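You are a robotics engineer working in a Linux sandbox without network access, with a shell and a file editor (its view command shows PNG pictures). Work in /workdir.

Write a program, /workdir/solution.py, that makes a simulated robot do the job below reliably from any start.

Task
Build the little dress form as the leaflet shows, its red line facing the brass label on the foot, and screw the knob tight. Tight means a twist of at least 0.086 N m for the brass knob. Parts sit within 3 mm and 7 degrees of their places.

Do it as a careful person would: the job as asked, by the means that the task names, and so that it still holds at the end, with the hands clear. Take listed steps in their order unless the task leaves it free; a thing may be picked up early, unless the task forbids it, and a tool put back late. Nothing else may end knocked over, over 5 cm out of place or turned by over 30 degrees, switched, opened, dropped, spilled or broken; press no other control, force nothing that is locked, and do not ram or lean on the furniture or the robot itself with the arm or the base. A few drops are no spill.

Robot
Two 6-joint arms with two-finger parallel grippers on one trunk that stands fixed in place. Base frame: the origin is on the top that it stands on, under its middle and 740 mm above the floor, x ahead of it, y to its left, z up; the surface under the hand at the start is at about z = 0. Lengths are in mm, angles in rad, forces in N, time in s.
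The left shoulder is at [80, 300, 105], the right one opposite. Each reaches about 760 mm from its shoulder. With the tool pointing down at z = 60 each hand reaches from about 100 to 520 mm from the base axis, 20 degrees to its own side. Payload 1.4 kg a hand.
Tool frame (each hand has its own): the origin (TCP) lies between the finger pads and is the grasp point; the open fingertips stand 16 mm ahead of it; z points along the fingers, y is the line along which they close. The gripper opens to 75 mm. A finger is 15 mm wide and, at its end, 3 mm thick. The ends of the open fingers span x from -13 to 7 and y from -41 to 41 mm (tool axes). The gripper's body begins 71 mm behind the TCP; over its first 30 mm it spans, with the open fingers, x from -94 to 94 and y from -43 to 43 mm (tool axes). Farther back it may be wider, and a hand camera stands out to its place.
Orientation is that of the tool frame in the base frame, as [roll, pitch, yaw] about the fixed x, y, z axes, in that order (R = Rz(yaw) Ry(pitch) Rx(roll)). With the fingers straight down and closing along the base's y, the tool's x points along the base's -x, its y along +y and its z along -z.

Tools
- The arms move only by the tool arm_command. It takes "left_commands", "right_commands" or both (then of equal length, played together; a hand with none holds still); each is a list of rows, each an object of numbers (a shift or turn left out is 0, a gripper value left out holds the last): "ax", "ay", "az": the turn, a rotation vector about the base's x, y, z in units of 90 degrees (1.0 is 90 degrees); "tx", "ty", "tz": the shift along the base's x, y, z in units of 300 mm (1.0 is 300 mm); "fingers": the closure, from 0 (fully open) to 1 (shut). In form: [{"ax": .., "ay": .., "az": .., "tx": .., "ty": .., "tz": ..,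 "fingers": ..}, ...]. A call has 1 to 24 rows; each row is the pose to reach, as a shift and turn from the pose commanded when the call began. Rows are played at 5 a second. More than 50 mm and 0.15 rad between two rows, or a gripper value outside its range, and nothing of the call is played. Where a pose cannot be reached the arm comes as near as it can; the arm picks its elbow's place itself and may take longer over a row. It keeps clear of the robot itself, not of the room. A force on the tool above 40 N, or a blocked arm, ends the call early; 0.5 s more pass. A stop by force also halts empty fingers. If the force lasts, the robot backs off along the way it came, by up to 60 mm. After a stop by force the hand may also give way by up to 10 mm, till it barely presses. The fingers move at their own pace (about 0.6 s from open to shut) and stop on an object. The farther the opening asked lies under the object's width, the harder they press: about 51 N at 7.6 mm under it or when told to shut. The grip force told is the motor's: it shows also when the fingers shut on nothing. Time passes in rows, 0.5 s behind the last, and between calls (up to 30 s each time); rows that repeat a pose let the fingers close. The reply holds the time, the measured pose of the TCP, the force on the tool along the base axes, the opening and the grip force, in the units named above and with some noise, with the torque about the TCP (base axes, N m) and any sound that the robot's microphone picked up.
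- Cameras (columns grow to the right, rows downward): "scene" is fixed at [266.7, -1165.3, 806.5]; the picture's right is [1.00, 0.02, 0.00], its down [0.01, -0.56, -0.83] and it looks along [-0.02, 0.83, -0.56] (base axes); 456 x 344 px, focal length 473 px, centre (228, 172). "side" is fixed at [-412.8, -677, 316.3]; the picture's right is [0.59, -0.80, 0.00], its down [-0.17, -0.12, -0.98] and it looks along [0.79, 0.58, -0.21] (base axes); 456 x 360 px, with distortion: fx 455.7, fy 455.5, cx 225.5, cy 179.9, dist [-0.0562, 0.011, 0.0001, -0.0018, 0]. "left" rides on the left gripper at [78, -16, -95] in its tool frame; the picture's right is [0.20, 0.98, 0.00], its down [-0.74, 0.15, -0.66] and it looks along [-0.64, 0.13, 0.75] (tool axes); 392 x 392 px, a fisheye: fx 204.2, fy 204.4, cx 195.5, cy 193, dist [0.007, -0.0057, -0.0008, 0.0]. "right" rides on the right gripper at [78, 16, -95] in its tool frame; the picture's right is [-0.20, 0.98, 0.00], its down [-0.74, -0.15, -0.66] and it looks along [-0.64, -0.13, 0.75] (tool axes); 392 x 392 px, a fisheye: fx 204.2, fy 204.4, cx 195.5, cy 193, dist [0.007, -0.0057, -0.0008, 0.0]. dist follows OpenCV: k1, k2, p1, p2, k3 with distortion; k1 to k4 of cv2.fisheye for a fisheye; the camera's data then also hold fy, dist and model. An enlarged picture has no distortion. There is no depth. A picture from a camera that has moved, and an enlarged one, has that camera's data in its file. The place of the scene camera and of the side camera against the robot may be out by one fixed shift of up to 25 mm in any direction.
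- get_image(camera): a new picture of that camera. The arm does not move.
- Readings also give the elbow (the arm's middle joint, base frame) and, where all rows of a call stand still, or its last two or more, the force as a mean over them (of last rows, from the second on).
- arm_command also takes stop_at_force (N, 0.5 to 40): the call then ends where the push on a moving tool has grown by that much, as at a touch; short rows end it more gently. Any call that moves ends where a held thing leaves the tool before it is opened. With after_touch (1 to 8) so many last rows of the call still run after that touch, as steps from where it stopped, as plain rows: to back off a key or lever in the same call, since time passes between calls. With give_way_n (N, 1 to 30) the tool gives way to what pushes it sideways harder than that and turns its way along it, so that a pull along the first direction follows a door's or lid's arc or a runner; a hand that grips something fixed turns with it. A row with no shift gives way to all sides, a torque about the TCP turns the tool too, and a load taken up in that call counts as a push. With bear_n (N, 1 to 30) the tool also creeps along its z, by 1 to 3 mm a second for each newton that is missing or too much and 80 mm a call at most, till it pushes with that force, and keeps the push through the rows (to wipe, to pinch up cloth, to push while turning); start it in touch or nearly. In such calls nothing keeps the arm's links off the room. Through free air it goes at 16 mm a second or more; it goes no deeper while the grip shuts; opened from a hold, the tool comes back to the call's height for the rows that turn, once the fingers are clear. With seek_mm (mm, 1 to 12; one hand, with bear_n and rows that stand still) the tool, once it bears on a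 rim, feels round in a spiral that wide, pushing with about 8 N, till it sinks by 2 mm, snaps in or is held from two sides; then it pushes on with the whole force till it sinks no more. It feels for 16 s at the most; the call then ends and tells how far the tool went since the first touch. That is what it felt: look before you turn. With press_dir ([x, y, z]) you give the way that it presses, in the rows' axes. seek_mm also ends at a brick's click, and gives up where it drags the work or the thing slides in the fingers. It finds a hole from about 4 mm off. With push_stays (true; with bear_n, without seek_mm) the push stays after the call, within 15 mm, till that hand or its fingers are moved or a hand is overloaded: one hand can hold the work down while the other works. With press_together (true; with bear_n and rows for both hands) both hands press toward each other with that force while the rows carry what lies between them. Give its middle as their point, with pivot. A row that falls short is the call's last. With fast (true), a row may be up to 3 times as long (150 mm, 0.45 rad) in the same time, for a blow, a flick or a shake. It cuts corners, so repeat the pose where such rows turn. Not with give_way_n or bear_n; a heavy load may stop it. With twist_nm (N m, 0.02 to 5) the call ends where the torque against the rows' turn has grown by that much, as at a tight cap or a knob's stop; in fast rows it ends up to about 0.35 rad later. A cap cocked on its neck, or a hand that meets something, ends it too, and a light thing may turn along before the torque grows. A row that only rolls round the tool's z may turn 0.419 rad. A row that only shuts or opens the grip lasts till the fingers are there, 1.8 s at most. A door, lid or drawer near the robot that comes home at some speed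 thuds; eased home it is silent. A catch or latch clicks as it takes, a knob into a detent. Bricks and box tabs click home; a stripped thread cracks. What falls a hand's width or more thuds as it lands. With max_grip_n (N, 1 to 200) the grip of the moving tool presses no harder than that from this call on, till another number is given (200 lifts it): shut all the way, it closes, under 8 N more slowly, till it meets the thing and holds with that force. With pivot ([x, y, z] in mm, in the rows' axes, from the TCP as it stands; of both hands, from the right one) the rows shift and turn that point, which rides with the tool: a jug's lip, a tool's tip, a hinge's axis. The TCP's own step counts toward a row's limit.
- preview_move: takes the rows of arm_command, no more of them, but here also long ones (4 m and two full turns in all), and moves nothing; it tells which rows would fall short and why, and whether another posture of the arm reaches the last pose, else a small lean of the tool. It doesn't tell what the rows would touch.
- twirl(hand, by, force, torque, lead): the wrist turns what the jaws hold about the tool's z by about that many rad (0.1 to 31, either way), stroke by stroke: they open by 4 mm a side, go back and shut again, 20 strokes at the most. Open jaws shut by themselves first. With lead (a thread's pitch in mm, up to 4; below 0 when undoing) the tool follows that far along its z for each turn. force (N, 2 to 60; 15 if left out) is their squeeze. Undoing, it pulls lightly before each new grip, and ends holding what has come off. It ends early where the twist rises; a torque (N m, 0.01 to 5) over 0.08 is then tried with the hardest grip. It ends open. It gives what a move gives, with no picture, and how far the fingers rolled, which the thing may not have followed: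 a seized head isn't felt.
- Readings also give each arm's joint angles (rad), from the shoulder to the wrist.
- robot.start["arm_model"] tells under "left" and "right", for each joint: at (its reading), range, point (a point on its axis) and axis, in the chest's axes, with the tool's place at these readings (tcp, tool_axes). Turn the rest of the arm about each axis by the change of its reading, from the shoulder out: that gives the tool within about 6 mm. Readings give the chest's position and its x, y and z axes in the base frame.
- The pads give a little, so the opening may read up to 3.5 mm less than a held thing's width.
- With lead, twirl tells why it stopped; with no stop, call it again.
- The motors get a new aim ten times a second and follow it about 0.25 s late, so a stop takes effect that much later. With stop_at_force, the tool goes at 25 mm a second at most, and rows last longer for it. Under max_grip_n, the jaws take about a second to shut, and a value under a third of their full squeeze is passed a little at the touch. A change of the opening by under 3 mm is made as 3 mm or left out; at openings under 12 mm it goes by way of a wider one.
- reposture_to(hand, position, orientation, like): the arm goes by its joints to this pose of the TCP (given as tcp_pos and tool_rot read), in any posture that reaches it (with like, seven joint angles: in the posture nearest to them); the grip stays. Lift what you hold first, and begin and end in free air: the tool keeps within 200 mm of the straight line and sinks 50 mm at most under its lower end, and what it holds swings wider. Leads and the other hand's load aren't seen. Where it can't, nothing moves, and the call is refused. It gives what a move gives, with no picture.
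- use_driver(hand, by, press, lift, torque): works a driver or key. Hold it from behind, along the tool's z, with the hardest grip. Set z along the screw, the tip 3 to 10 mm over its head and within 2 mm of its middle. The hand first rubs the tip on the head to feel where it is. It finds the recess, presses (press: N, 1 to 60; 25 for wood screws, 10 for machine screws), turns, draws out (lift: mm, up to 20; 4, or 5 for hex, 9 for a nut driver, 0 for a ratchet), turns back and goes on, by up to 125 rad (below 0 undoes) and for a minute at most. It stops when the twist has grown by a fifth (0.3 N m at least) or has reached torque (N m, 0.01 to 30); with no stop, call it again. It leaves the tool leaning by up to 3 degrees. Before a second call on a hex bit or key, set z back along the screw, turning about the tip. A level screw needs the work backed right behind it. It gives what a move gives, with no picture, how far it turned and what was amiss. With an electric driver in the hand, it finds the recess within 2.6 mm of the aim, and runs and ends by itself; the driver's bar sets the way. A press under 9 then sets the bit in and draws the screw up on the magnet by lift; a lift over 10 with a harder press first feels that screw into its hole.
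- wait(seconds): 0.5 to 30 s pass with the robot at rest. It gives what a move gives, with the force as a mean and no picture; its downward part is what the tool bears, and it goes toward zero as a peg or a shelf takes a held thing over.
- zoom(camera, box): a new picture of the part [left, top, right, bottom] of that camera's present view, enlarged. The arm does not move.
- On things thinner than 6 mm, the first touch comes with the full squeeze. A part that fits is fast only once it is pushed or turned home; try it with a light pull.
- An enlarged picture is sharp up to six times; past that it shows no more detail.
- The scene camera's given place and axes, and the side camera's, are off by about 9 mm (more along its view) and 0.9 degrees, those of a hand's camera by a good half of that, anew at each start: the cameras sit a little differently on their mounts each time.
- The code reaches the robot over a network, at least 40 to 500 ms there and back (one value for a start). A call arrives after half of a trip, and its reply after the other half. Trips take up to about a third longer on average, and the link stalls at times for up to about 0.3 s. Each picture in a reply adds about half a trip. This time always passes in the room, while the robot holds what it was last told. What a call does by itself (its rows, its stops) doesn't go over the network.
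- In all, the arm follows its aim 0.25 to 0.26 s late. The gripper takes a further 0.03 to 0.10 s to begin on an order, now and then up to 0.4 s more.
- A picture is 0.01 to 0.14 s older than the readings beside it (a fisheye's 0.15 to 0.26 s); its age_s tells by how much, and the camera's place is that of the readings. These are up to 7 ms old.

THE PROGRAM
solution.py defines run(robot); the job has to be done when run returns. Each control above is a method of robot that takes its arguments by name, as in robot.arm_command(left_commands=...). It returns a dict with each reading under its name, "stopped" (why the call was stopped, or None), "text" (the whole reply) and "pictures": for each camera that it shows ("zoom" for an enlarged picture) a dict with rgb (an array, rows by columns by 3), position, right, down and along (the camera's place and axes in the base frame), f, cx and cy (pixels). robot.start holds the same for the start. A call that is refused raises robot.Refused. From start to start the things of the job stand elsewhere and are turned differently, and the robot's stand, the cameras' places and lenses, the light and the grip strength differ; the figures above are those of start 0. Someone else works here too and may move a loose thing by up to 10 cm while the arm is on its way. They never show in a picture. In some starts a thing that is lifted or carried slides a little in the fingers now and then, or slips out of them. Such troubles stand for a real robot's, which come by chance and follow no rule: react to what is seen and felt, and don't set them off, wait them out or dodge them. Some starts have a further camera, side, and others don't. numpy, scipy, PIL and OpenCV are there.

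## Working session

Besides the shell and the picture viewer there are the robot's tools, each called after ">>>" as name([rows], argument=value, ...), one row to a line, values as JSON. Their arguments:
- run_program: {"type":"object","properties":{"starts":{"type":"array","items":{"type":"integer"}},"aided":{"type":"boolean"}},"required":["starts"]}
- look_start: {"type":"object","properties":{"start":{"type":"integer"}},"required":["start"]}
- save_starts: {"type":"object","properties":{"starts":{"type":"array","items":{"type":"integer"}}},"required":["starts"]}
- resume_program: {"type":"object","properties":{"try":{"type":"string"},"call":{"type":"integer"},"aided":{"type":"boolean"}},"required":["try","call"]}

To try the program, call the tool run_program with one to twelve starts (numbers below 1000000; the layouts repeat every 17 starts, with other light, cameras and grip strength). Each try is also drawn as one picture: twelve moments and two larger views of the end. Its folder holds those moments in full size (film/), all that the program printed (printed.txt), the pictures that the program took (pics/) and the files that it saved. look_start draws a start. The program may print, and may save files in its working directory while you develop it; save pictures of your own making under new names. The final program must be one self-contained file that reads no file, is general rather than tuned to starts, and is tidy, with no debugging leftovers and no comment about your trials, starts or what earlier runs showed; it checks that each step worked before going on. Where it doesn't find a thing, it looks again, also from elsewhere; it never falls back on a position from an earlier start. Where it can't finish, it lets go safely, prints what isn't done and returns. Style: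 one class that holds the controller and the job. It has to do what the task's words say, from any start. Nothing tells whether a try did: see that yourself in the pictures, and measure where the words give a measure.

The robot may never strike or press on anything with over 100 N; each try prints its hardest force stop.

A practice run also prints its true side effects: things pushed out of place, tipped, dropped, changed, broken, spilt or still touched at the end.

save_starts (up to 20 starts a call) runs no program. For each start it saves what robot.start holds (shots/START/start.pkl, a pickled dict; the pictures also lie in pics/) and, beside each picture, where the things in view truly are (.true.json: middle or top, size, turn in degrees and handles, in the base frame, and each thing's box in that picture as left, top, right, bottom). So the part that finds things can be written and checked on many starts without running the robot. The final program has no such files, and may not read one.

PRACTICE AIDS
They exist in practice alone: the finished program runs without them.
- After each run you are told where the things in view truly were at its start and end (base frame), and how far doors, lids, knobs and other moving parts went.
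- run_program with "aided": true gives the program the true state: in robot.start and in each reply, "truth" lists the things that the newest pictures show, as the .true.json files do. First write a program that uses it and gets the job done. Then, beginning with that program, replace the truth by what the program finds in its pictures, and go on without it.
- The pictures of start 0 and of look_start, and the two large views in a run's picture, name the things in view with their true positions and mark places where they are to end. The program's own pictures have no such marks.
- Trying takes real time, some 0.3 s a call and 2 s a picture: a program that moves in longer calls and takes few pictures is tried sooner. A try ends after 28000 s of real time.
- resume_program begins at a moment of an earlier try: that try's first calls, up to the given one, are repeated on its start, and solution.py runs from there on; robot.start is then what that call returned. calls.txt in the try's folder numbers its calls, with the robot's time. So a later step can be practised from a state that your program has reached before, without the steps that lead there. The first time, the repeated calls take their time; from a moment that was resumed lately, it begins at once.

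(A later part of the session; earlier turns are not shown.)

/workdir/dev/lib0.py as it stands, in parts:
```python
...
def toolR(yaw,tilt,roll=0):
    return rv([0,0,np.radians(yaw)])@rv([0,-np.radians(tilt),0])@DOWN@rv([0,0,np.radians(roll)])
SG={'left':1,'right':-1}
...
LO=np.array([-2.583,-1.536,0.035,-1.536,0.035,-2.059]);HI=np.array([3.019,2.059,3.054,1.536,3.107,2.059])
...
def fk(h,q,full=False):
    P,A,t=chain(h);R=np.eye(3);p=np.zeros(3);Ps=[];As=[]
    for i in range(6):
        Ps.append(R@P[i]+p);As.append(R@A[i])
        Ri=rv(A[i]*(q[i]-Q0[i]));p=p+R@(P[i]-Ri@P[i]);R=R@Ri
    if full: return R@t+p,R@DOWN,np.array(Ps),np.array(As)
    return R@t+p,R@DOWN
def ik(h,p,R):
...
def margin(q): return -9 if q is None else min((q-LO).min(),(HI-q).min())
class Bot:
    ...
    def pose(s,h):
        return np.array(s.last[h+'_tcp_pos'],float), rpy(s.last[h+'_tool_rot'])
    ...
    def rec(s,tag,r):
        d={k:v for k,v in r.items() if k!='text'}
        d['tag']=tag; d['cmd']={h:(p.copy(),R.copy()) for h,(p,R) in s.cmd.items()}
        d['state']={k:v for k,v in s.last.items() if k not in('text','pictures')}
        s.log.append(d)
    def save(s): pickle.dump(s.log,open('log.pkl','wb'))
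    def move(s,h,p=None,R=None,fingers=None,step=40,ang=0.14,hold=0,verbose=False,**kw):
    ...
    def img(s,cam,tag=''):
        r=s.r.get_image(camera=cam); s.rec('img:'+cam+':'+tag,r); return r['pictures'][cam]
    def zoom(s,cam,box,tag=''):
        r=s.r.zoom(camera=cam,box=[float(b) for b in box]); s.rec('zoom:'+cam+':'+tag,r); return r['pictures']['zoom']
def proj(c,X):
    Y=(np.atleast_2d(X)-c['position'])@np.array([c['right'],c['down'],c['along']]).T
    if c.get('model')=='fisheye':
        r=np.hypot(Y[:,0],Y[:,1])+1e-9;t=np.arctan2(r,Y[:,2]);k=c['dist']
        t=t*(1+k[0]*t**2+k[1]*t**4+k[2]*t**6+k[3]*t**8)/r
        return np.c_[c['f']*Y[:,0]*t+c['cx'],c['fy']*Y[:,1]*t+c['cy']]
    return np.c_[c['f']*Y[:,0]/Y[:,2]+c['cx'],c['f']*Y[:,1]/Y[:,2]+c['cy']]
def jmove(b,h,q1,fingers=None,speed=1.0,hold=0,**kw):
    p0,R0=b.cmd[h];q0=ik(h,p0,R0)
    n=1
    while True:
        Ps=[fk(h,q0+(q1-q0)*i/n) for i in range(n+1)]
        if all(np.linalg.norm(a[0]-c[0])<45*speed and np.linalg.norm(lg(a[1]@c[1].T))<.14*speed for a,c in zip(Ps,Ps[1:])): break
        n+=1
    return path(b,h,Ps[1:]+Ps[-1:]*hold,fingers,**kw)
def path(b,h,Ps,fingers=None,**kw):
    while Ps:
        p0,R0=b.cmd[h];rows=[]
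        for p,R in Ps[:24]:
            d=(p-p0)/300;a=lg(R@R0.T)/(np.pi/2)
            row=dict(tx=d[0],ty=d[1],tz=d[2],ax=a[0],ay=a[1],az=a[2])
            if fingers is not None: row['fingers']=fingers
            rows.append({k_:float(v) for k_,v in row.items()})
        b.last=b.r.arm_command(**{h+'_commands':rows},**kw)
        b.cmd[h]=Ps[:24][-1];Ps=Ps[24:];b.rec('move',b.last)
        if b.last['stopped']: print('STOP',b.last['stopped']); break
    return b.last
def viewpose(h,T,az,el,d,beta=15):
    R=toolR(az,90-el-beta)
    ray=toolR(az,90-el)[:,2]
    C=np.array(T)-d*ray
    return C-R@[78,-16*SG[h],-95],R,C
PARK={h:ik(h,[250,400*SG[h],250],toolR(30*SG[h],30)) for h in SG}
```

View /workdir/v/a.png

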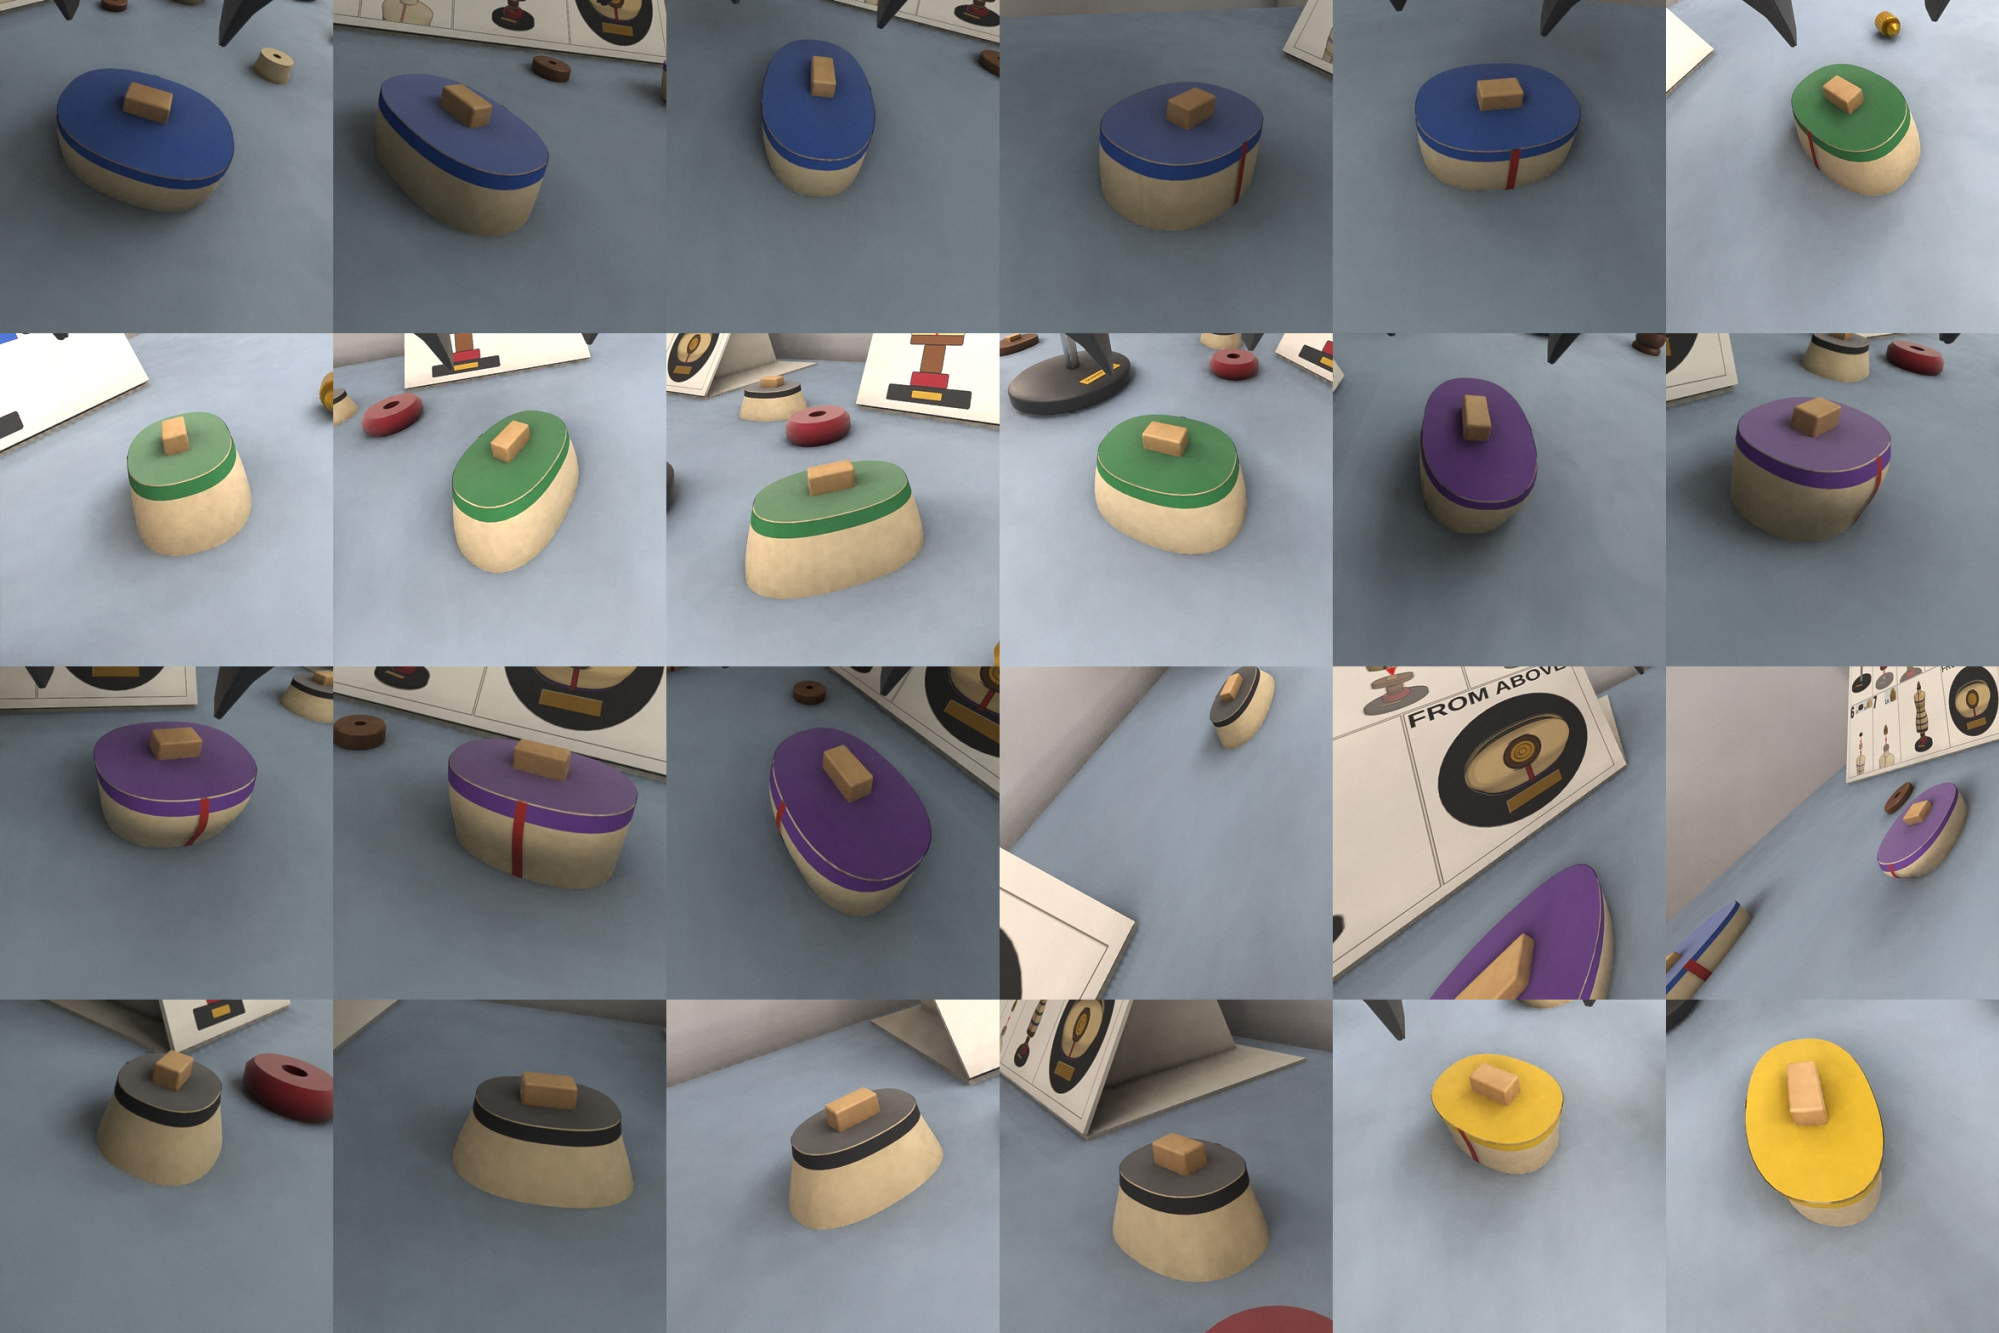

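View /workdir/v/b.png

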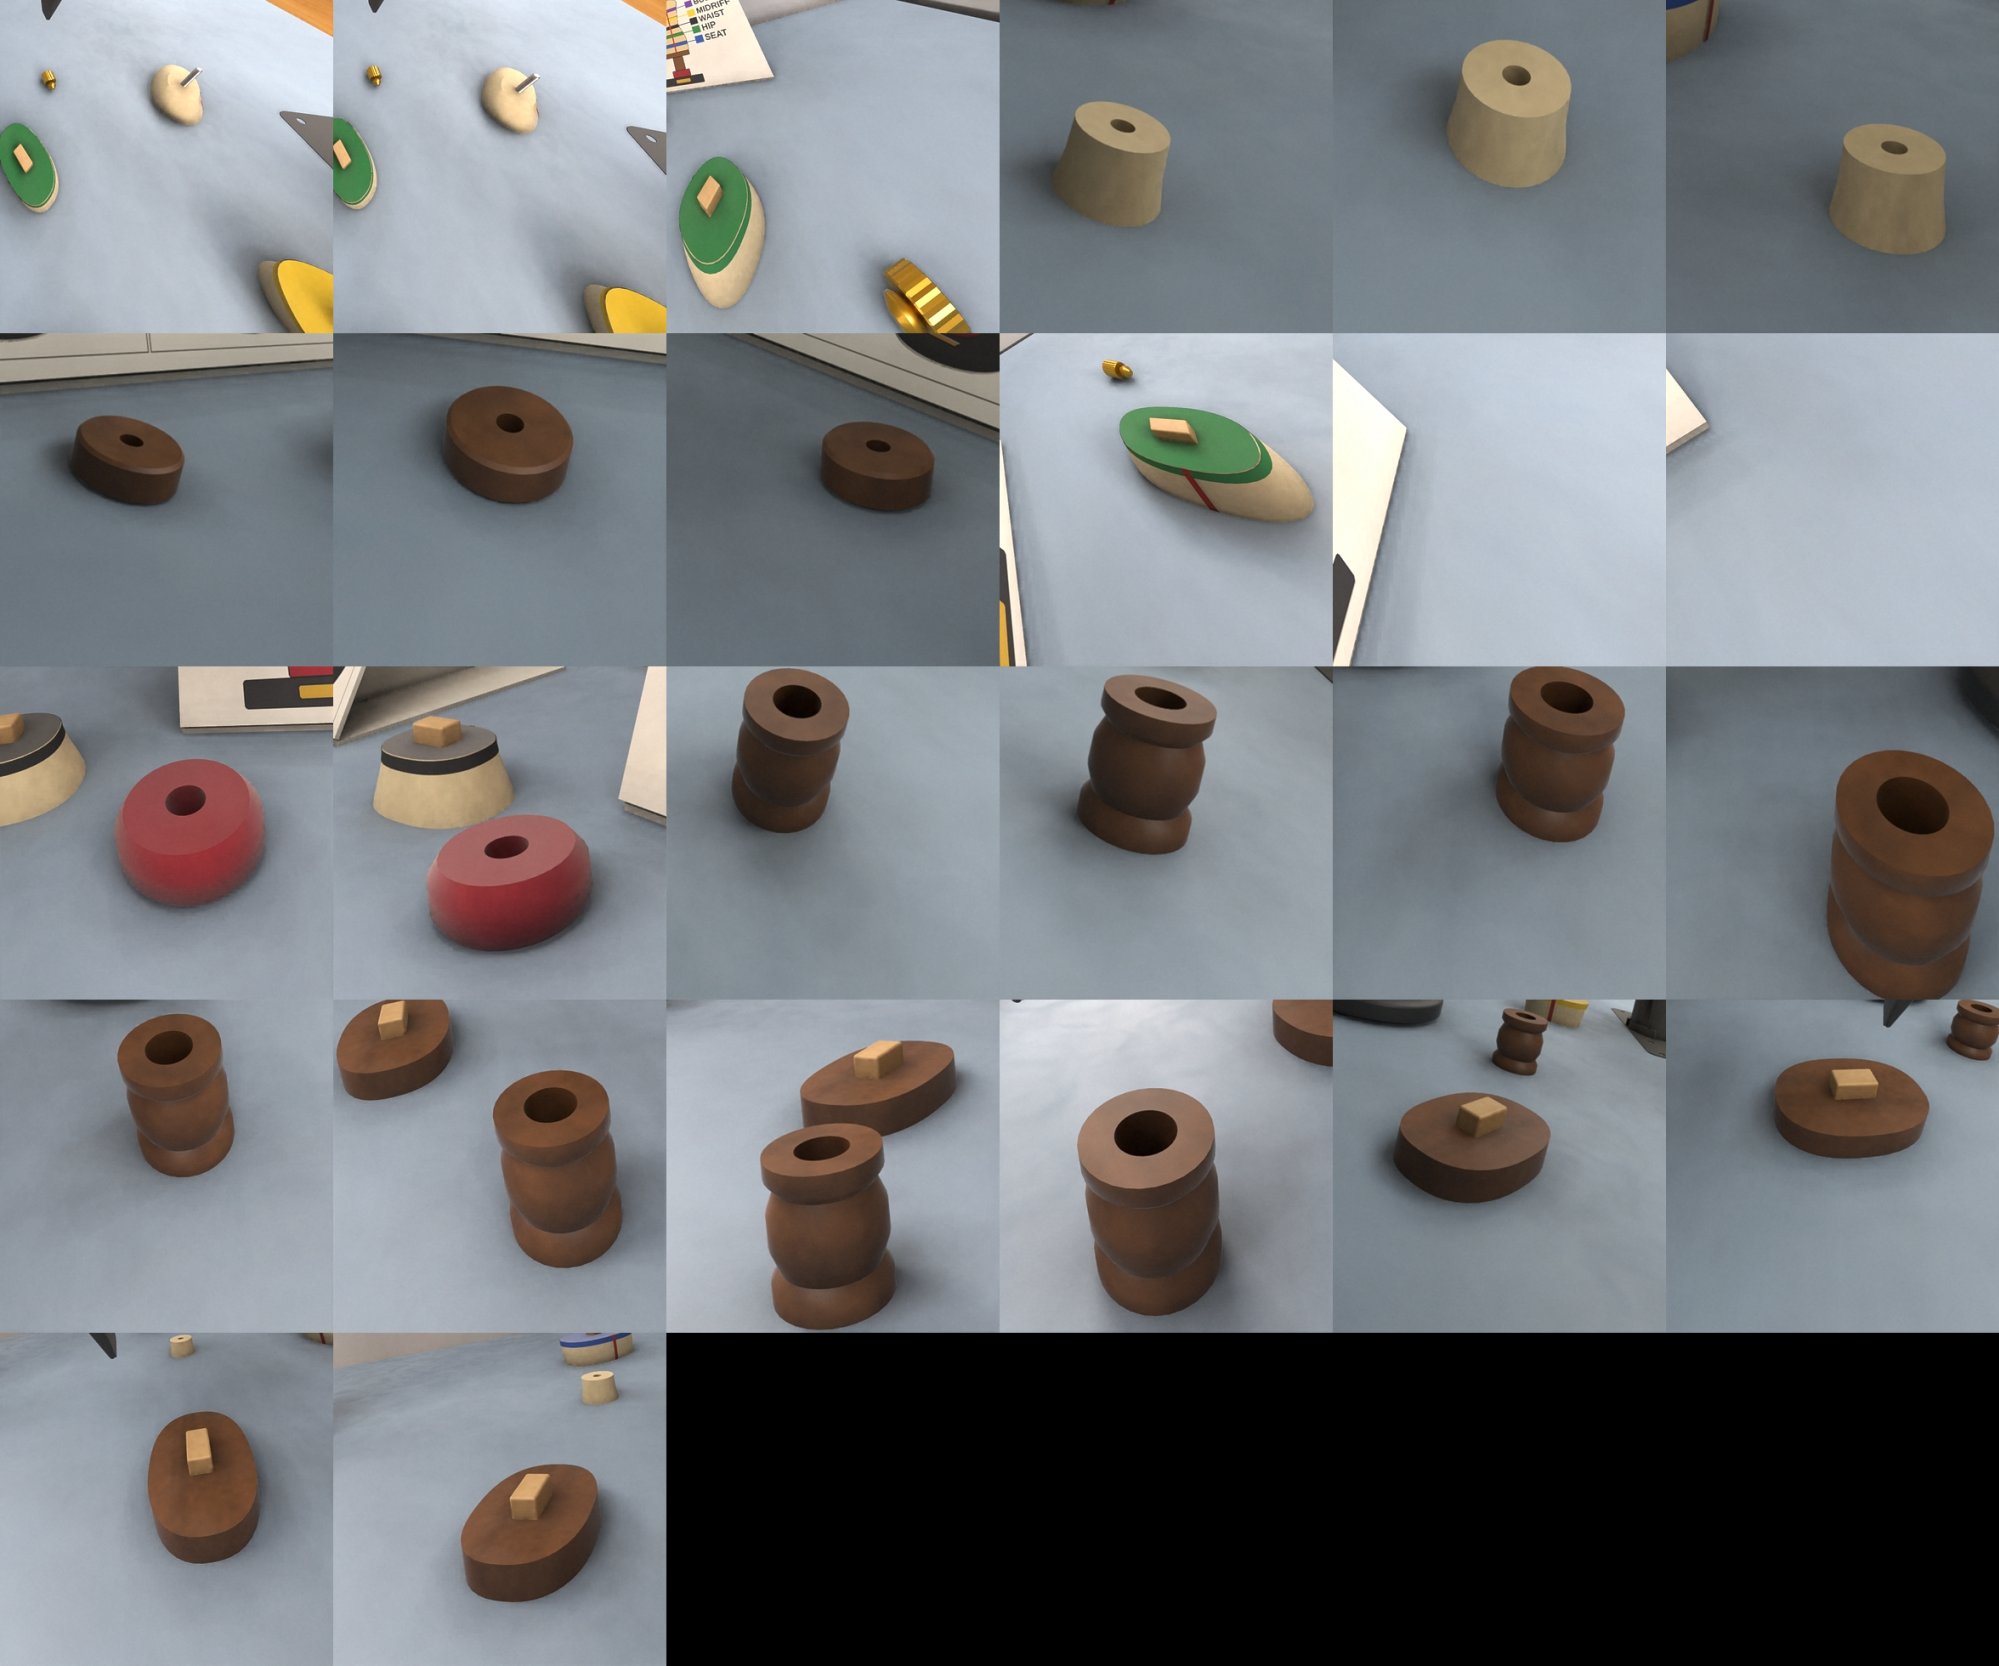

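```bash
cd /workdir && cat > k1.py <<'E'
exec(open('dev/lib0.py').read())
np.set_printoptions(precision=3, suppress=True, linewidth=200)
L=pickle.load(open('runs/005_start0/log.pkl','rb'))
keys=set()
for i,d in enumerate(L):
    keys|=set(d)
    if d['tag']=='move':
        h='left' if any(k.startswith('left joints allow') for k in d) else 'right'
        q=np.array(d[h+'_joint angles'])[[0,1,3,4,5,6]]
        if i>170 or i<20: print(i,h,d['clock'],np.round(d[h+'_tcp_pos']-d['cmd'][h][0],1),q, q-ik(h,*d['cmd'][h]),[ (k,v) for k,v in d.items() if 'short' in k or 'note' in k])
print(keys)
E
python3 k1.py
```

```text
0 left 1.4 [-1.6  0.2  4. ] [ 0.019 -0.222  1.641  1.288  1.571  0.016] [-0.007  0.001 -0.018  0.018 -0.011 -0.007] []
1 left 2.9 [5.  1.1 3.9] [-0.469 -0.391  1.646  1.346  1.588  0.026] [ 0.005  0.007 -0.013 -0.011 -0.008 -0.017] []
2 right 4.4 [ 0.6 -0.3  5.3] [ 0.012 -0.208  1.569  1.33   1.564  0.014] [-0.01  -0.004 -0.015  0.005 -0.016 -0.006] []
3 right 5.9 [ 3.7 -2.7  3.4] [-0.475 -0.398  1.651  1.34   1.599  0.044] [-0.001  0.    -0.008 -0.017  0.003  0.001] []
4 left 8.2 [1.4 2.1 0.3] [ 0.18  -0.07   1.129  1.419  1.408 -0.337] [-0.003 -0.011  0.016 -0.021  0.014  0.022] []
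5 left 11.3 [-1.7  2.9  6.2] [ 0.841  0.759  0.677  1.326  1.206 -0.75 ] [ 0.002 -0.021  0.01   0.003  0.014  0.011] []
8 left 13.3 [-0.5  0.7 -2.7] [ 0.702  0.302  1.005  1.227  1.028 -0.831] [ 0.009  0.012 -0.02   0.022  0.028  0.015] []
9 left 14.9 [0.7 0.6 1.4] [ 0.55   0.3    1.471  0.895  0.826 -0.922] [ 0.004  0.001 -0.011  0.009  0.019  0.01 ] []
12 left 16.7 [ 0.3 -4.2 -3.9] [ 0.735  0.099  1.386  0.92   1.138 -0.522] [-0.006  0.009  0.012 -0.015 -0.04  -0.04 ] []
13 left 18.6 [-3.   6.1 -1.4] [ 0.93   0.368  1.384  0.794  1.538 -0.042] [-0.005 -0.013  0.018  0.011 -0.011 -0.01 ] []
16 left 20.6 [ 1.7 -7.9  3. ] [1.143 0.042 1.438 0.876 1.897 0.389] [-0.006  0.012 -0.013 -0.026 -0.035 -0.038] []
17 left 22.2 [-0.9  1.   4.5] [1.358 0.168 1.63  0.827 2.297 0.871] [-0.004 -0.011 -0.006  0.007 -0.019 -0.014] []
173 right 185.0 [-1.1  4.3 -3.7] [ 0.454 -0.298  2.004  0.834  1.557  0.466] [ 0.01  -0.005  0.024 -0.03  -0.015 -0.026] []
174 right 188.5 [-3.9  3.8 -1. ] [0.147 0.194 1.787 1.114 2.084 1.477] [ 0.009 -0.015  0.02  -0.009 -0.009 -0.008] []
177 right 190.4 [5.  4.  3.5] [ 0.353 -0.291  1.93   1.079  2.215  1.306] [-0.006  0.005 -0.015 -0.008 -0.022  0.023] []
178 right 192.1 [-0.4  1.6  0.7] [ 0.574 -0.295  2.208  0.866  2.361  1.089] [-0.005  0.006 -0.015  0.015 -0.02   0.009] []
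181 right 193.9 [-4.8 -3.9 -7.1] [ 0.293 -0.429  2.142  0.777  2.007  0.567] [0.012 0.003 0.018 0.017 0.047 0.049] []
182 right 195.8 [-1.1  1.1  3. ] [-0.009 -0.072  2.121  0.482  1.553 -0.031] [ 0.009 -0.009 -0.004  0.013  0.014  0.014] []
185 right 197.7 [ 3.4 -2.5 -5.1] [-0.272 -0.36   2.087  0.731  1.178 -0.55 ] [ 0.01   0.005  0.016 -0.036  0.035  0.041] []
186 right 199.4 [ 3.  -2.9  4.3] [-0.541 -0.176  2.107  0.853  0.764 -1.127] [ 0.005 -0.008 -0.011 -0.011  0.018  0.011] []
189 right 201.2 [ 1.2  0.1 -1.7] [-0.318 -0.169  1.829  1.093  0.878 -1.302] [-0.01  -0.001  0.015 -0.019 -0.019  0.013] []
190 right 203.1 [-2.3  0.3 -0.9] [-0.075  0.323  1.627  1.152  1.037 -1.482] [-0.006 -0.008  0.016 -0.009 -0.012  0.011] []
193 right 205.9 [ -4.5   0.4 -12.3] [ 0.321  0.098  1.578  1.004  1.63  -0.396] [-0.004  0.018  0.016  0.014 -0.027 -0.037] []
194 right 208.6 [-0.5  0.1  7. ] [0.714 0.316 1.604 0.632 2.248 0.763] [-0.005 -0.014 -0.009  0.013 -0.017 -0.011] []
197 right 210.9 [ 4.4 -0.1 -9.5] [0.415 0.152 1.497 0.735 1.6   0.016] [ 0.008  0.016  0.015 -0.024  0.04   0.039] []
198 right 213.2 [-6.3 -0.4 -0.8] [ 0.101  0.422  1.475  0.7    0.873 -0.801] [ 0.005 -0.021  0.024  0.002  0.019  0.019] []
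201 right 216.2 [6.4 3.5 4.9] [ 0.386 -0.326  1.874  1.115  1.45   0.398] [-0.005  0.003 -0.011 -0.025 -0.023 -0.038] []
202 right 218.6 [ 3.7 11.2  6.6] [ 0.668 -0.576  2.375  1.365  2.042  1.607] [-0.019  0.024 -0.045 -0.017 -0.049 -0.085] []
205 right 220.0 [ 57.3  19.  -24.7] [ 0.67  -0.578  2.377  1.367  2.049  1.62 ] [ 0.251  0.202  0.04  -0.072  0.479  1.607] []
206 right 222.5 [ 30.7  -1.  -15.4] [ 0.171 -0.623  2.519  0.812  1.393  0.14 ] [ 0.02  -0.163  0.165 -0.484  0.344  1.806] []
209 right 225.3 [ 30.1   3.3 -21.7] [ 0.654 -0.154  1.873  1.047  2.18   1.185] [ 0.05   0.087  0.046 -0.032  0.531  1.647] []
210 right 226.9 [  18.3 -136.4   22.9] [0.845 0.421 1.307 1.372 2.29  2.033] [-0.213 -0.058 -0.094  0.71   0.041  1.291] []
213 right 228.7 [  25.  -137.    29.6] [0.719 0.457 0.77  1.496 2.183 1.532] [-0.193  0.002 -0.234  0.618  0.282  1.173] []
214 right 230.6 [  17.4 -138.6   31.9] [0.623 0.705 0.942 1.101 2.016 0.991] [-0.143 -0.226  0.235  0.208  0.463  1.016] []
217 right 232.5 [  22.1 -136.8   24.6] [0.447 0.314 1.063 1.018 1.691 0.569] [-0.183 -0.202  0.155  0.092  0.479  0.974] []
218 right 234.2 [  17.6 -136.    25.6] [0.288 0.307 1.517 0.634 1.309 0.211] [-0.207 -0.294  0.308 -0.125  0.438  0.996] []
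221 right 237.4 [ 74.1 -75.2   6.7] [-0.112  0.312  1.084  1.513  1.728  0.887] [-0.148  0.493 -0.612  0.361  0.246  0.47 ] []
222 right 238.5 [233.3  57.1 107.1] [-0.145  0.304  1.127  1.524  1.756  0.983] [ 0.278  0.768 -1.157  0.178 -0.338 -0.636] []
225 right 239.8 [227.9  47.2  60.2] [-0.147  0.304  1.127  1.524  1.754  0.977] [ 0.414  0.762 -0.949  0.144 -0.081  0.197] []
226 right 240.7 [186.6  90.7 123.8] [-0.169  0.307  1.124  1.525  1.721  0.909] [ 0.53   0.26  -0.843  0.31   0.145  0.967] []
229 right 243.3 [187.4  89.2 120.9] [-0.19  -0.045  1.353  1.276  1.417  0.248] [ 0.584  0.347 -0.683 -0.075  0.105  1.083] []
230 right 245.6 [185.3  91.3 126.2] [-0.311 -0.04   1.599  1.051  0.908 -0.422] [ 0.538  0.292 -0.606 -0.237 -0.14   1.189] []
233 right 248.3 [188.1  93.4 115.6] [ 0.157 -0.037  1.395  1.229  1.897  0.508] [ 0.417  0.551 -0.789  0.019  0.17   0.72 ] []
234 right 251.2 [185.   88.2 121. ] [0.478 0.461 1.068 1.473 2.731 1.838] [ 0.148  0.805 -1.194  0.541  0.325  0.652] []
237 right 252.9 [183.2  85.5 123. ] [0.319 0.187 1.272 0.979 2.442 1.22 ] [ 0.328  0.683 -0.915  0.179  0.471  0.652] []
238 right 254.8 [185.5  88.4 130.1] [0.003 0.22  1.484 0.545 1.855 0.628] [ 0.351  0.369 -0.729  0.077  0.319  0.677] []
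241 right 256.8 [194.1  87.2 129.2] [-0.161 -0.045  1.58   0.525  1.443  0.257] [ 0.483  0.383 -0.557 -0.275  0.312  0.899] []
242 right 258.5 [189.8  89.5 117.7] [-0.398 -0.049  1.838  0.323  0.892  0.072] [ 0.543  0.157 -0.323 -0.609  0.166  1.308] []
245 right 261.2 [192.6  90.  120.5] [0.063 0.251 0.625 1.492 1.962 0.81 ] [ 0.537  0.649 -1.034  0.135  0.366  0.767] []
{'0.94 times; it has an f, cx and cy of its own', 'right_mean force', 'chest position', 'taken', '1.55 times; it has an f, cx and cy of its own', 'right hand out of reach, approached as far as the arm can', '2.78 times; it has an f, cx and cy of its own', '4.52 times; it has an f, cx and cy of its own', '1.58 times; it has an f, cx and cy of its own', '2.66 times; it has an f, cx and cy of its own', 'left_tcp_pos', 'left_finger_force', 'right_finger_force', '2.29 times; it has an f, cx and cy of its own', 'left_elbow', '2.26 times; it has an f, cx and cy of its own', '2.87 times; it has an f, cx and cy of its own', '2.93 times; it has an f, cx and cy of its own', 'stopped', '0.96 times; it has an f, cx and cy of its own', '2.80 times; it has an f, cx and cy of its own', '1.05 times; it has an f, cx and cy of its own', 'right_finger_gap', '2.90 times; it has an f, cx and cy of its own', '4.70 times; it has an f, cx and cy of its own', '1.49 times; it has an f, cx and cy of its own', '2.92 times; it has an f, cx and cy of its own', 'right_wrist_torque', 'right_contact_force', '1.54 times; it has an f, cx and cy of its own', 'clock', '4.63 times; it has an f, cx and cy of its own', '2.85 times; it has an f, cx and cy of its own', '1.36 times; it has an f, cx and cy of its own', 'left_contact_force', '1.62 times; it has an f, cx and cy of its own', '1.56 times; it has an f, cx and cy of its own', '2.64 times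; it has an f, cx and cy of its own', '1.07 times; it has an f, cx and cy of its own', '2.27 times; it has an f, cx and cy of its own', 'left_mean force', '2.71 times; it has an f, cx and cy of its own', 'left_finger_gap', 'left_joint angles', '2.62 times; it has an f, cx and cy of its own', '1.40 times; it has an f, cx and cy of its own', '1.50 times; it has an f, cx and cy of its own', '1.51 times; it has an f, cx and cy of its own', '1.60 times; it has an f, cx and cy of its own', 'cmd', '2.25 times; it has an f, cx and cy of its own', '2.91 times; it has an f, cx and cy of its own', 'right_tcp_pos', '1.68 times; it has an f, cx and cy of its own', '1.45 times; it has an f, cx and cy of its own', 'right_tool_rot', '3.38 times; it has an f, cx and cy of its own', "left joints allow a turn about the tool's z of", 'right_joint angles', '3.01 times; it has an f, cx and cy of its own', 'pictures', 'truth', '1.47 times; it has an f, cx and cy of its own', '2.81 times; it has an f, cx and cy of its own', '1.42 times; it has an f, cx and cy of its own', '2.75 times; it has an f, cx and cy of its own', '2.52 times; it has an f, cx and cy of its own', '3.87 times; it has an f, cx and cy of its own', "right joints allow a turn about the tool's z of", 'chest axes', 'tag', '1.66 times; it has an f, cx and cy of its own', '0.88 times; it has an f, cx and cy of its own', '4.64 times; it has an f, cx and cy of its own', 'state', '3.56 times; it has an f, cx and cy of its own', '4.71 times; it has an f, cx and cy of its own', '2.32 times; it has an f, cx and cy of its own', 'right_elbow', 'left_wrist_torque', 'left_tool_rot', '0.90 times; it has an f, cx and cy of its own', '1.89 times; it has an f, cx and cy of its own'}
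```

```bash
cd /workdir && cat > dev/e1.py <<'E'
def run(robot):
    np.set_printoptions(precision=1, suppress=True, linewidth=200)
    b=Bot(robot);h='left'
    def show(tag,q0):
        q=ik(h,*b.pose(h));qc=ik(h,*b.cmd[h])
        print('%-6s %5.1f'%(tag,b.last['clock']),'cmd %5.1f'%(1000*(qc-q0)[0]),'q',1000*(q-q0),'F',b.last[h+'_contact_force'],b.last[h+'_wrist_torque'])
    for P,R in (([350,200,150],toolR(-20,5)),([380,100,280],toolR(-60,45))):
        q0=ik(h,P,R)
        jmove(b,h,q0);show('arrive',q0)
        for t in (.5,1,4):
            b.last=robot.wait(seconds=t);show('wait',q0)
        for c in (6,12,18,24,30,36,40,44,40,34,28,22,16,10,4,-2,-8):
            path(b,h,[fk(h,q0+c/1000)]);show('step',q0)
        for t in (1,4):
            b.last=robot.wait(seconds=t);show('wait',q0)
    print(b.last['text'])
    b.save()
E
cat dev/lib0.py dev/e1.py > solution.py
```

```text
(no output)
```

>>> run_program(starts=[0])

```text
start 0: the program ran to its end; ended at 61 s after 46 calls; force stops 0; side effects: none; picture: runs/006_start0/film.png
truly, at the start (base frame, mm): iron foot middle [349.0, -125.0, 42.0], turned 43.0 degrees; felt ring middle [518.0, -171.0, 9.0], turned -58.0 degrees; turned sleeve middle [225.0, -64.0, 18.0], turned 122.0 degrees; oval plate middle [243.0, 67.0, 11.0], turned -122.0 degrees; seat section middle [385.0, 365.0, 18.0], turned 20.0 degrees; hip section middle [407.0, -287.0, 19.0], turned 139.0 degrees; waist section middle [551.0, -76.0, 18.0], turned 98.0 degrees; midriff section middle [185.0, -246.0, 18.0], turned 168.0 degrees; bust section middle [465.0, 114.0, 20.0], turned -89.0 degrees; shoulder section middle [197.0, -402.0, 36.0], turned -118.0 degrees; neck section middle [334.0, 228.0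, 9.0], turned 90.0 degrees; neck disc middle [510.0, 232.0, 5.0], turned 18.0 degrees; brass knob middle [377.0, -394.0, 11.0], turned -67.0 degrees; leaflet middle [655.0, 259.0, 133.0], turned -91.0 degrees; figure card middle [667.0, -283.0, 120.0], turned -93.0 degrees
truly, at the end (base frame, mm): iron foot middle [349.0, -125.0, 42.0], turned 43.0 degrees; felt ring middle [518.0, -171.0, 9.0], turned -58.0 degrees; turned sleeve middle [225.0, -64.0, 18.0], turned 122.0 degrees; oval plate middle [243.0, 67.0, 11.0], turned -122.0 degrees; seat section middle [385.0, 365.0, 18.0], turned 20.0 degrees; hip section middle [407.0, -287.0, 19.0], turned 139.0 degrees; waist section middle [551.0, -76.0, 18.0], turned 98.0 degrees; midriff section middle [185.0, -246.0, 18.0], turned 168.0 degrees; bust section middle [465.0, 114.0, 20.0], turned -89.0 degrees; shoulder section middle [197.0, -402.0, 36.0], turned -118.0 degrees; neck section middle [334.0, 228.0, 9.0], turned 90.0 degrees; neck disc middle [510.0, 232.0, 5.0], turned 18.0 degrees; brass knob middle [377.0, -394.0, 11.0], turned -67.0 degrees; figure card middle [667.0, -283.0, 120.0], turned -93.0 degrees; leaflet middle [655.0, 259.0, 133.0], turned -91.0 degrees
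q [ 5.6 15.  11.8 13.5 15.7 12.6] F [-0.6, 1.1, -0.1] [0.02, 0.0, -0.01]
step    42.3 cmd  18.0 q [11.9 14.2 12.6 13.4 15.9 12.8] F [-0.4, 0.4, -0.2] [-0.02, -0.03, 0.01]
step    43.2 cmd  24.0 q [19.8 15.4 14.9 14.5 18.3 14.7] F [-0.4, 0.5, 0.7] [-0.01, -0.01, -0.01]
step    44.0 cmd  30.0 q [25.3 16.3 22.5 15.6 22.2 22.1] F [-0.2, 1.1, 0.4] [-0.02, -0.02, -0.03]
step    44.9 cmd  36.0 q [27.5 18.4 30.5 20.6 26.8 26.1] F [0.6, -0.2, 0.9] [-0.01, -0.03, -0.05]
step    45.8 cmd  40.0 q [34.6 22.9 33.2 23.3 33.8 35.1] F [0.5, -0.4, 1.1] [-0.02, -0.01, -0.05]
step    46.7 cmd  44.0 q [34.8 28.5 35.3 31.6 34.4 33.9] F [0.9, 0.8, 0.5] [-0.03, -0.02, 0.0]
step    47.6 cmd  40.0 q [37.8 28.7 36.  33.6 35.5 35.3] F [-0.5, -0.7, -0.1] [-0.01, -0.02, -0.04]
step    48.5 cmd  34.0 q [34.7 28.6 35.7 33.4 36.8 34.7] F [0.4, -0.3, -0.3] [0.01, 0.01, -0.02]
step    49.4 cmd  28.0 q [32.  30.  32.7 35.6 35.9 33.2] F [-1.0, -0.2, -0.7] [0.02, 0.01, 0.04]
step    50.3 cmd  22.0 q [29.8 28.4 28.3 33.6 36.1 30.2] F [-1.1, 0.1, -1.1] [-0.01, 0.03, 0.04]
step    51.1 cmd  16.0 q [24.  27.4 26.4 29.8 29.2 25.5] F [-0.6, 0.1, -0.7] [-0.01, 0.04, 0.01]
step    52.0 cmd  10.0 q [18.6 28.6 22.4 24.5 26.9 22.6] F [0.4, -0.5, -0.6] [0.0, 0.03, 0.0]
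step    53.1 cmd   4.0 q [11.1 28.1 13.  21.4 16.1 15.9] F [1.3, -0.9, -0.5] [0.02, 0.0, 0.03]
step    53.9 cmd  -2.0 q [ 6.7 17.1 12.8 11.7 13.4 11.4] F [-0.4, -0.6, -0.2] [0.01, 0.03, 0.04]
step    54.8 cmd  -8.0 q [ 2.3 10.2  8.   6.3  9.5  6.6] F [-0.5, -0.6, -0.4] [0.01, 0.05, 0.03]
wait    56.5 cmd  -8.0 q [ 1.5 10.5  6.4  6.7  6.9  4.9] F [0.0, -0.2, -1.2] [0.02, 0.04, 0.07]
wait    61.1 cmd  -8.0 q [0.2 7.7 6.8 5.  7.7 4.9] F [0.3, -0.3, -0.9] [0.02, 0.0, 0.01]
clock: 61.1
left_tcp_pos: [380.2, 101.0, 274.1]
left_tool_rot: [-3.128, 0.766, 2.112]
left_contact_force: [0.3, -0.3, -0.9]
left_mean force: [-0.16, -0.53, -0.98]
left_wrist_torque: [0.02, 0.0, 0.01]
left_finger_gap: 74.9
left_finger_force: 0.0
left_joint angles: [0.424, 0.061, 0.0, 1.279, 1.138, 1.152, -0.466]
left_elbow: [93.1, 284.8, 368.9]
right_tcp_pos: [397.3, -294.8, 122.6]
right_tool_rot: [3.133, -0.021, 3.14]
right_contact_force: [0.7, 0.8, 0.9]
right_mean force: [0.13, 0.08, 0.01]
right_wrist_torque: [0.0, -0.02, -0.02]
right_finger_gap: 74.9
right_finger_force: 0.0
right_joint angles: [0.01, 0.449, 0.0, 1.286, 1.426, 1.562, 0.012]
right_elbow: [195.1, -299.0, 343.1]
chest position: [-0.0, -0.1, 105.1]
chest axes: [[1.0, 0.0, 0.0], [0.0, 1.0, 0.0], [0.0, 0.0, 1.0]]
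```

```bash
cd /workdir; head -c 3000 runs/006_start0/printed.txt
```

```text
arrive   1.2 cmd   0.0 q [-3.2 11.  -5.8 -2.  -9.5 12.3] F [0.7, -1.2, 1.0] [0.01, -0.02, 0.0]
wait     2.4 cmd   0.0 q [-1.4 10.9 -3.8 -1.8 -7.6 11. ] F [1.4, -0.5, 1.3] [-0.04, 0.03, 0.06]
wait     4.0 cmd   0.0 q [-1.7 10.8 -3.7 -1.8 -7.6 10.7] F [1.4, -0.2, 0.8] [-0.02, 0.01, -0.01]
wait     8.7 cmd   0.0 q [-2.   9.3 -1.  -3.  -7.7 10.5] F [1.4, -0.4, -0.2] [-0.03, -0.01, 0.05]
step     9.6 cmd   6.0 q [ 1.6 10.3 -0.8 -1.2 -2.7 10. ] F [0.3, -0.3, -0.2] [-0.03, -0.01, -0.04]
step    10.4 cmd  12.0 q [ 4.3  9.6  2.   3.7  4.7 11.7] F [0.9, -0.5, 0.3] [0.0, 0.01, -0.01]
step    11.4 cmd  18.0 q [12.1 11.2  7.5  9.6 11.8 12.5] F [0.8, 0.2, 0.8] [-0.02, -0.02, 0.0]
step    12.3 cmd  24.0 q [16.  11.6 13.3 18.4 14.8 12.5] F [-0.3, 0.7, 0.6] [-0.06, -0.02, -0.08]
step    13.2 cmd  30.0 q [23.9 13.5 19.6 21.2 21.  18.3] F [-0.3, 0.9, 1.0] [0.02, -0.01, -0.01]
step    14.0 cmd  36.0 q [30.1 20.5 26.2 28.9 28.1 26.6] F [-0.9, 0.4, 0.5] [-0.03, 0.02, 0.01]
step    14.9 cmd  40.0 q [32.  26.  27.2 34.4 28.9 26.5] F [-0.4, 1.2, 1.6] [0.0, -0.02, -0.02]
step    15.8 cmd  44.0 q [37.7 25.2 36.9 33.8 34.8 36.1] F [-0.5, -0.4, -0.1] [-0.01, -0.04, -0.02]
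step    16.6 cmd  40.0 q [36.6 29.7 36.7 37.5 33.6 35.1] F [-1.0, 0.0, 0.3] [-0.02, -0.03, 0.0]
step    17.5 cmd  34.0 q [34.3 29.1 36.2 36.5 32.7 34.7] F [-0.6, 0.6, 0.2] [-0.02, 0.03, -0.01]
step    18.4 cmd  28.0 q [31.2 27.7 36.9 35.3 32.7 34.7] F [-1.1, 0.4, -0.7] [-0.01, 0.03, -0.03]
step    19.3 cmd  22.0 q [29.9 27.3 34.9 32.7 31.8 33.3] F [-1.1, 0.1, -1.3] [0.02, 0.04, 0.0]
step    20.1 cmd  16.0 q [23.9 28.2 28.9 26.6 29.  31.3] F [-1.6, 0.5, -0.5] [0.03, -0.01, 0.0]
step    21.0 cmd  10.0 q [19.4 26.1 22.6 19.7 24.1 22.8] F [0.2, -0.4, -1.3] [0.05, 0.01, -0.01]
step    21.9 cmd   4.0 q [11.7 27.4 16.8 15.2 15.  19.1] F [-0.2, -0.4, -0.3] [-0.01, 0.01, 0.01]
step    22.7 cmd  -2.0 q [ 7.2 22.  11.5  8.6  9.6  8.6] F [-0.1, -0.1, -1.8] [0.02, 0.02, 0.04]
step    23.6 cmd  -8.0 q [ 1.1 18.6  0.4  5.2  2.3  5.5] F [1.2, 0.4, -1.0] [0.0, -0.05, 0.0]
wait    25.3 cmd  -8.0 q [ 0.9 18.8 -1.1  5.5  1.4  6.3] F [0.3, -0.6, -0.9] [-0.02, 0.02, 0.06]
wait    29.9 cmd  -8.0 q [-0.2 17.5 -2.1  5.8  1.3  5.3] F [0.0, 0.6, -0.7] [0.02, 0.03, 0.02]
arrive  32.2 cmd  -0.0 q [-3.9 14.8 14.1 15.9 24.5 23.2] F [-0.6, 0.2, -0.4] [0.06, 0.03, 0.04]
wait    33.4 cmd  -0.0 q [-3.5 15.  12.5 14.4 17.1 12.6] F [-0.4, 0.7, -0.8] [-0.01, 0.04, 0.01]
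wait    35.0 cmd  -0.0 q [-2.7 15.2 11.  15.2 18.2 11.9] F [0.3, 0.9, -1.1] [0.02, 0.06, 0.04]
wait    39.7 cmd  -0.0 q [-2.8 16.5  5.7 18.  16.1 10.8] F [0.2, 0.0, -1.1] [-0.03, 0.03, 0.01]
step    40.6 cmd   6.0 q [-1.1 15.4  9.1 15.4 16.5 11.4] F [0.7, 1.2, 0.2] [0.03, 0.04, 0.04]
step    41.4 cmd  12.0 q [ 5.6 15.  11.8 13.5 15.7 12.6] F [-0.6, 1.1, -0.1] [0.02, 0.0, -0.01]
step    42.3 cmd  18.0 q [11.9 14.2 12.6 13.4 15.9 12.8] F [-0.4, 0.4, -0.2] [-0.02, -0.03, 0.01]
step    43.2 cmd  24.0 q [19.8 15.4 14.9 14.5 18.3 14.7] F [-0.4, 0.5, 0.7] [-0.01, -0.01, -0.01]
step    
```

```bash
cd /workdir && python3 - <<'E'
s=open('dev/lib0.py').read()
s=s.replace("""        b.cmd[h]=Ps[:24][-1];Ps=Ps[24:];b.rec('move',b.last)
""","""        b.cmd[h]=Ps[:24][-1];Ps=Ps[24:];b.rec('move',b.last)
        if 'out of reach' in b.last['text'] or b.last['stopped']:
            print('SHORT',[l for l in b.last['text'].split('\\n') if 'reach' in l],b.cmd[h][0]); b.cmd[h]=b.pose(h); b.short=True; break
""")
open('dev/lib0.py','w').write(s)
E
cat > dev/e1.py <<'E'
def seg(a,b_,p):
    t=np.clip((p-a)@(b_-a)/((b_-a)@(b_-a)),0,1);return np.linalg.norm(a+t*(b_-a)-p)
def selfok(h,q):
    p,R,P,A=fk(h,q,True)
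    pts=[p,p+R@[78,-16*SG[h],-95],p+R@[0,50,-70],p+R@[0,-50,-70]]
    return min(min(seg(P[1],P[2],x),seg(P[0]-[0,0,60],P[1],x)-15,seg(P[2],P[3],x)) for x in pts)>105
def run(robot):
    b=Bot(robot)
    T={t['name']:t for t in robot.start['truth']}
    rng=np.random.default_rng(int(T['iron foot']['centre'][0]))
    xmax=min(T[n]['centre'][0] for n in('leaflet','figure card') if n in T)-100
    for h in SG: b.move(h,b.cmd[h][0]+[-80,0,110],toolR(0,25)); jmove(b,h,PARK[h])
    def go(h,q):
        qa=ik(h,*b.cmd[h])
        for up in ([0,-.25,-.05,.1,0,0],[0,-.15,-.2,.1,0,0],[0,0,-.3,.1,0,0]):
            m=np.clip((qa+q)/2+up,LO+.05,HI-.05)
            if all(selfok(h,x+(y-x)*t) for x,y in((qa,m),(m,q)) for t in(.3,.6,1)): break
        else: return False
        b.short=False
        jmove(b,h,m); jmove(b,h,q,hold=3)
        return not b.short
    def okpose(h,p,R,C):
        q=ik(h,p,R);W=p+R@[-44,0,-166]
        return margin(q)>.06 and min(p[2]-16,C[2]-15)>(105 if min(abs(x[:2]-T[n]['centre'][:2]).max() for x in (p,C) for n in('iron foot','shoulder section') if n in T)<110 else 65) and max(p[0],W[0]-30)<xmax+p[2]*.3 and selfok(h,q) and min(W[0],C[0],p[0])>80
    for h in SG:
        for n,t in T.items():
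            if n in('leaflet','figure card'): continue
            c=np.array(t['centre'])
            if c[1]*SG[h]<-30: continue
            az0=np.degrees(np.arctan2(c[1]-300*SG[h],c[0]-60))
            cnt=0
            for k in range(60):
                daz=rng.uniform(-100,100);el=rng.choice([20,25,30,45,60,85])
                d=max(rng.uniform(130,170),85/np.sin(np.radians(el))-c[2])
                if n=='iron foot': d+=50
                p,R,C=viewpose(h,c,az0+daz,el,d)
                if not okpose(h,p,R,C) or not go(h,ik(h,p,R)): continue
                im=b.img(h,n)
                u=proj(im,c)[0]; r=204*(max(t['size'])/2*1.1+22)/d
                u=np.clip(u,r,392-r)
                b.zoom(h,[u[0]-r,u[1]-r,u[0]+r,u[1]+r],n); cnt+=1
                if cnt>=(4 if n in('shoulder section','brass knob','iron foot') else 2): break
        cnt=0
        for k in range(2000):
            p=np.array([rng.uniform(150,480),SG[h]*rng.uniform(-120,450),rng.uniform(130,340)])
            R=toolR(np.degrees(np.arctan2(p[1]-300*SG[h],p[0]-60))+rng.uniform(-100,100),rng.uniform(0,55))
            C=p+R@[78,-16*SG[h],-95]
            if not okpose(h,p,R,C): continue
            D=[(np.array(t['centre'])-C)@R for n,t in T.items() if t['size'][0]<200]
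            if sum(1 for d in D if np.linalg.norm(d)<480 and d[2]/np.linalg.norm(d)>.8 and -.5<d[0]/d[2]<.2)<3: continue
            if not go(h,ik(h,p,R)): continue
            b.img(h,'far');b.zoom(h,[96,10,296,170],'far');cnt+=1
            if cnt>=10: break
        go(h,PARK[h])
    b.log.append(dict(tag='truth',truth=list(T.values())))
    b.save()
E
cat dev/lib0.py dev/e1.py > solution.py
```

```text
(no output)
```

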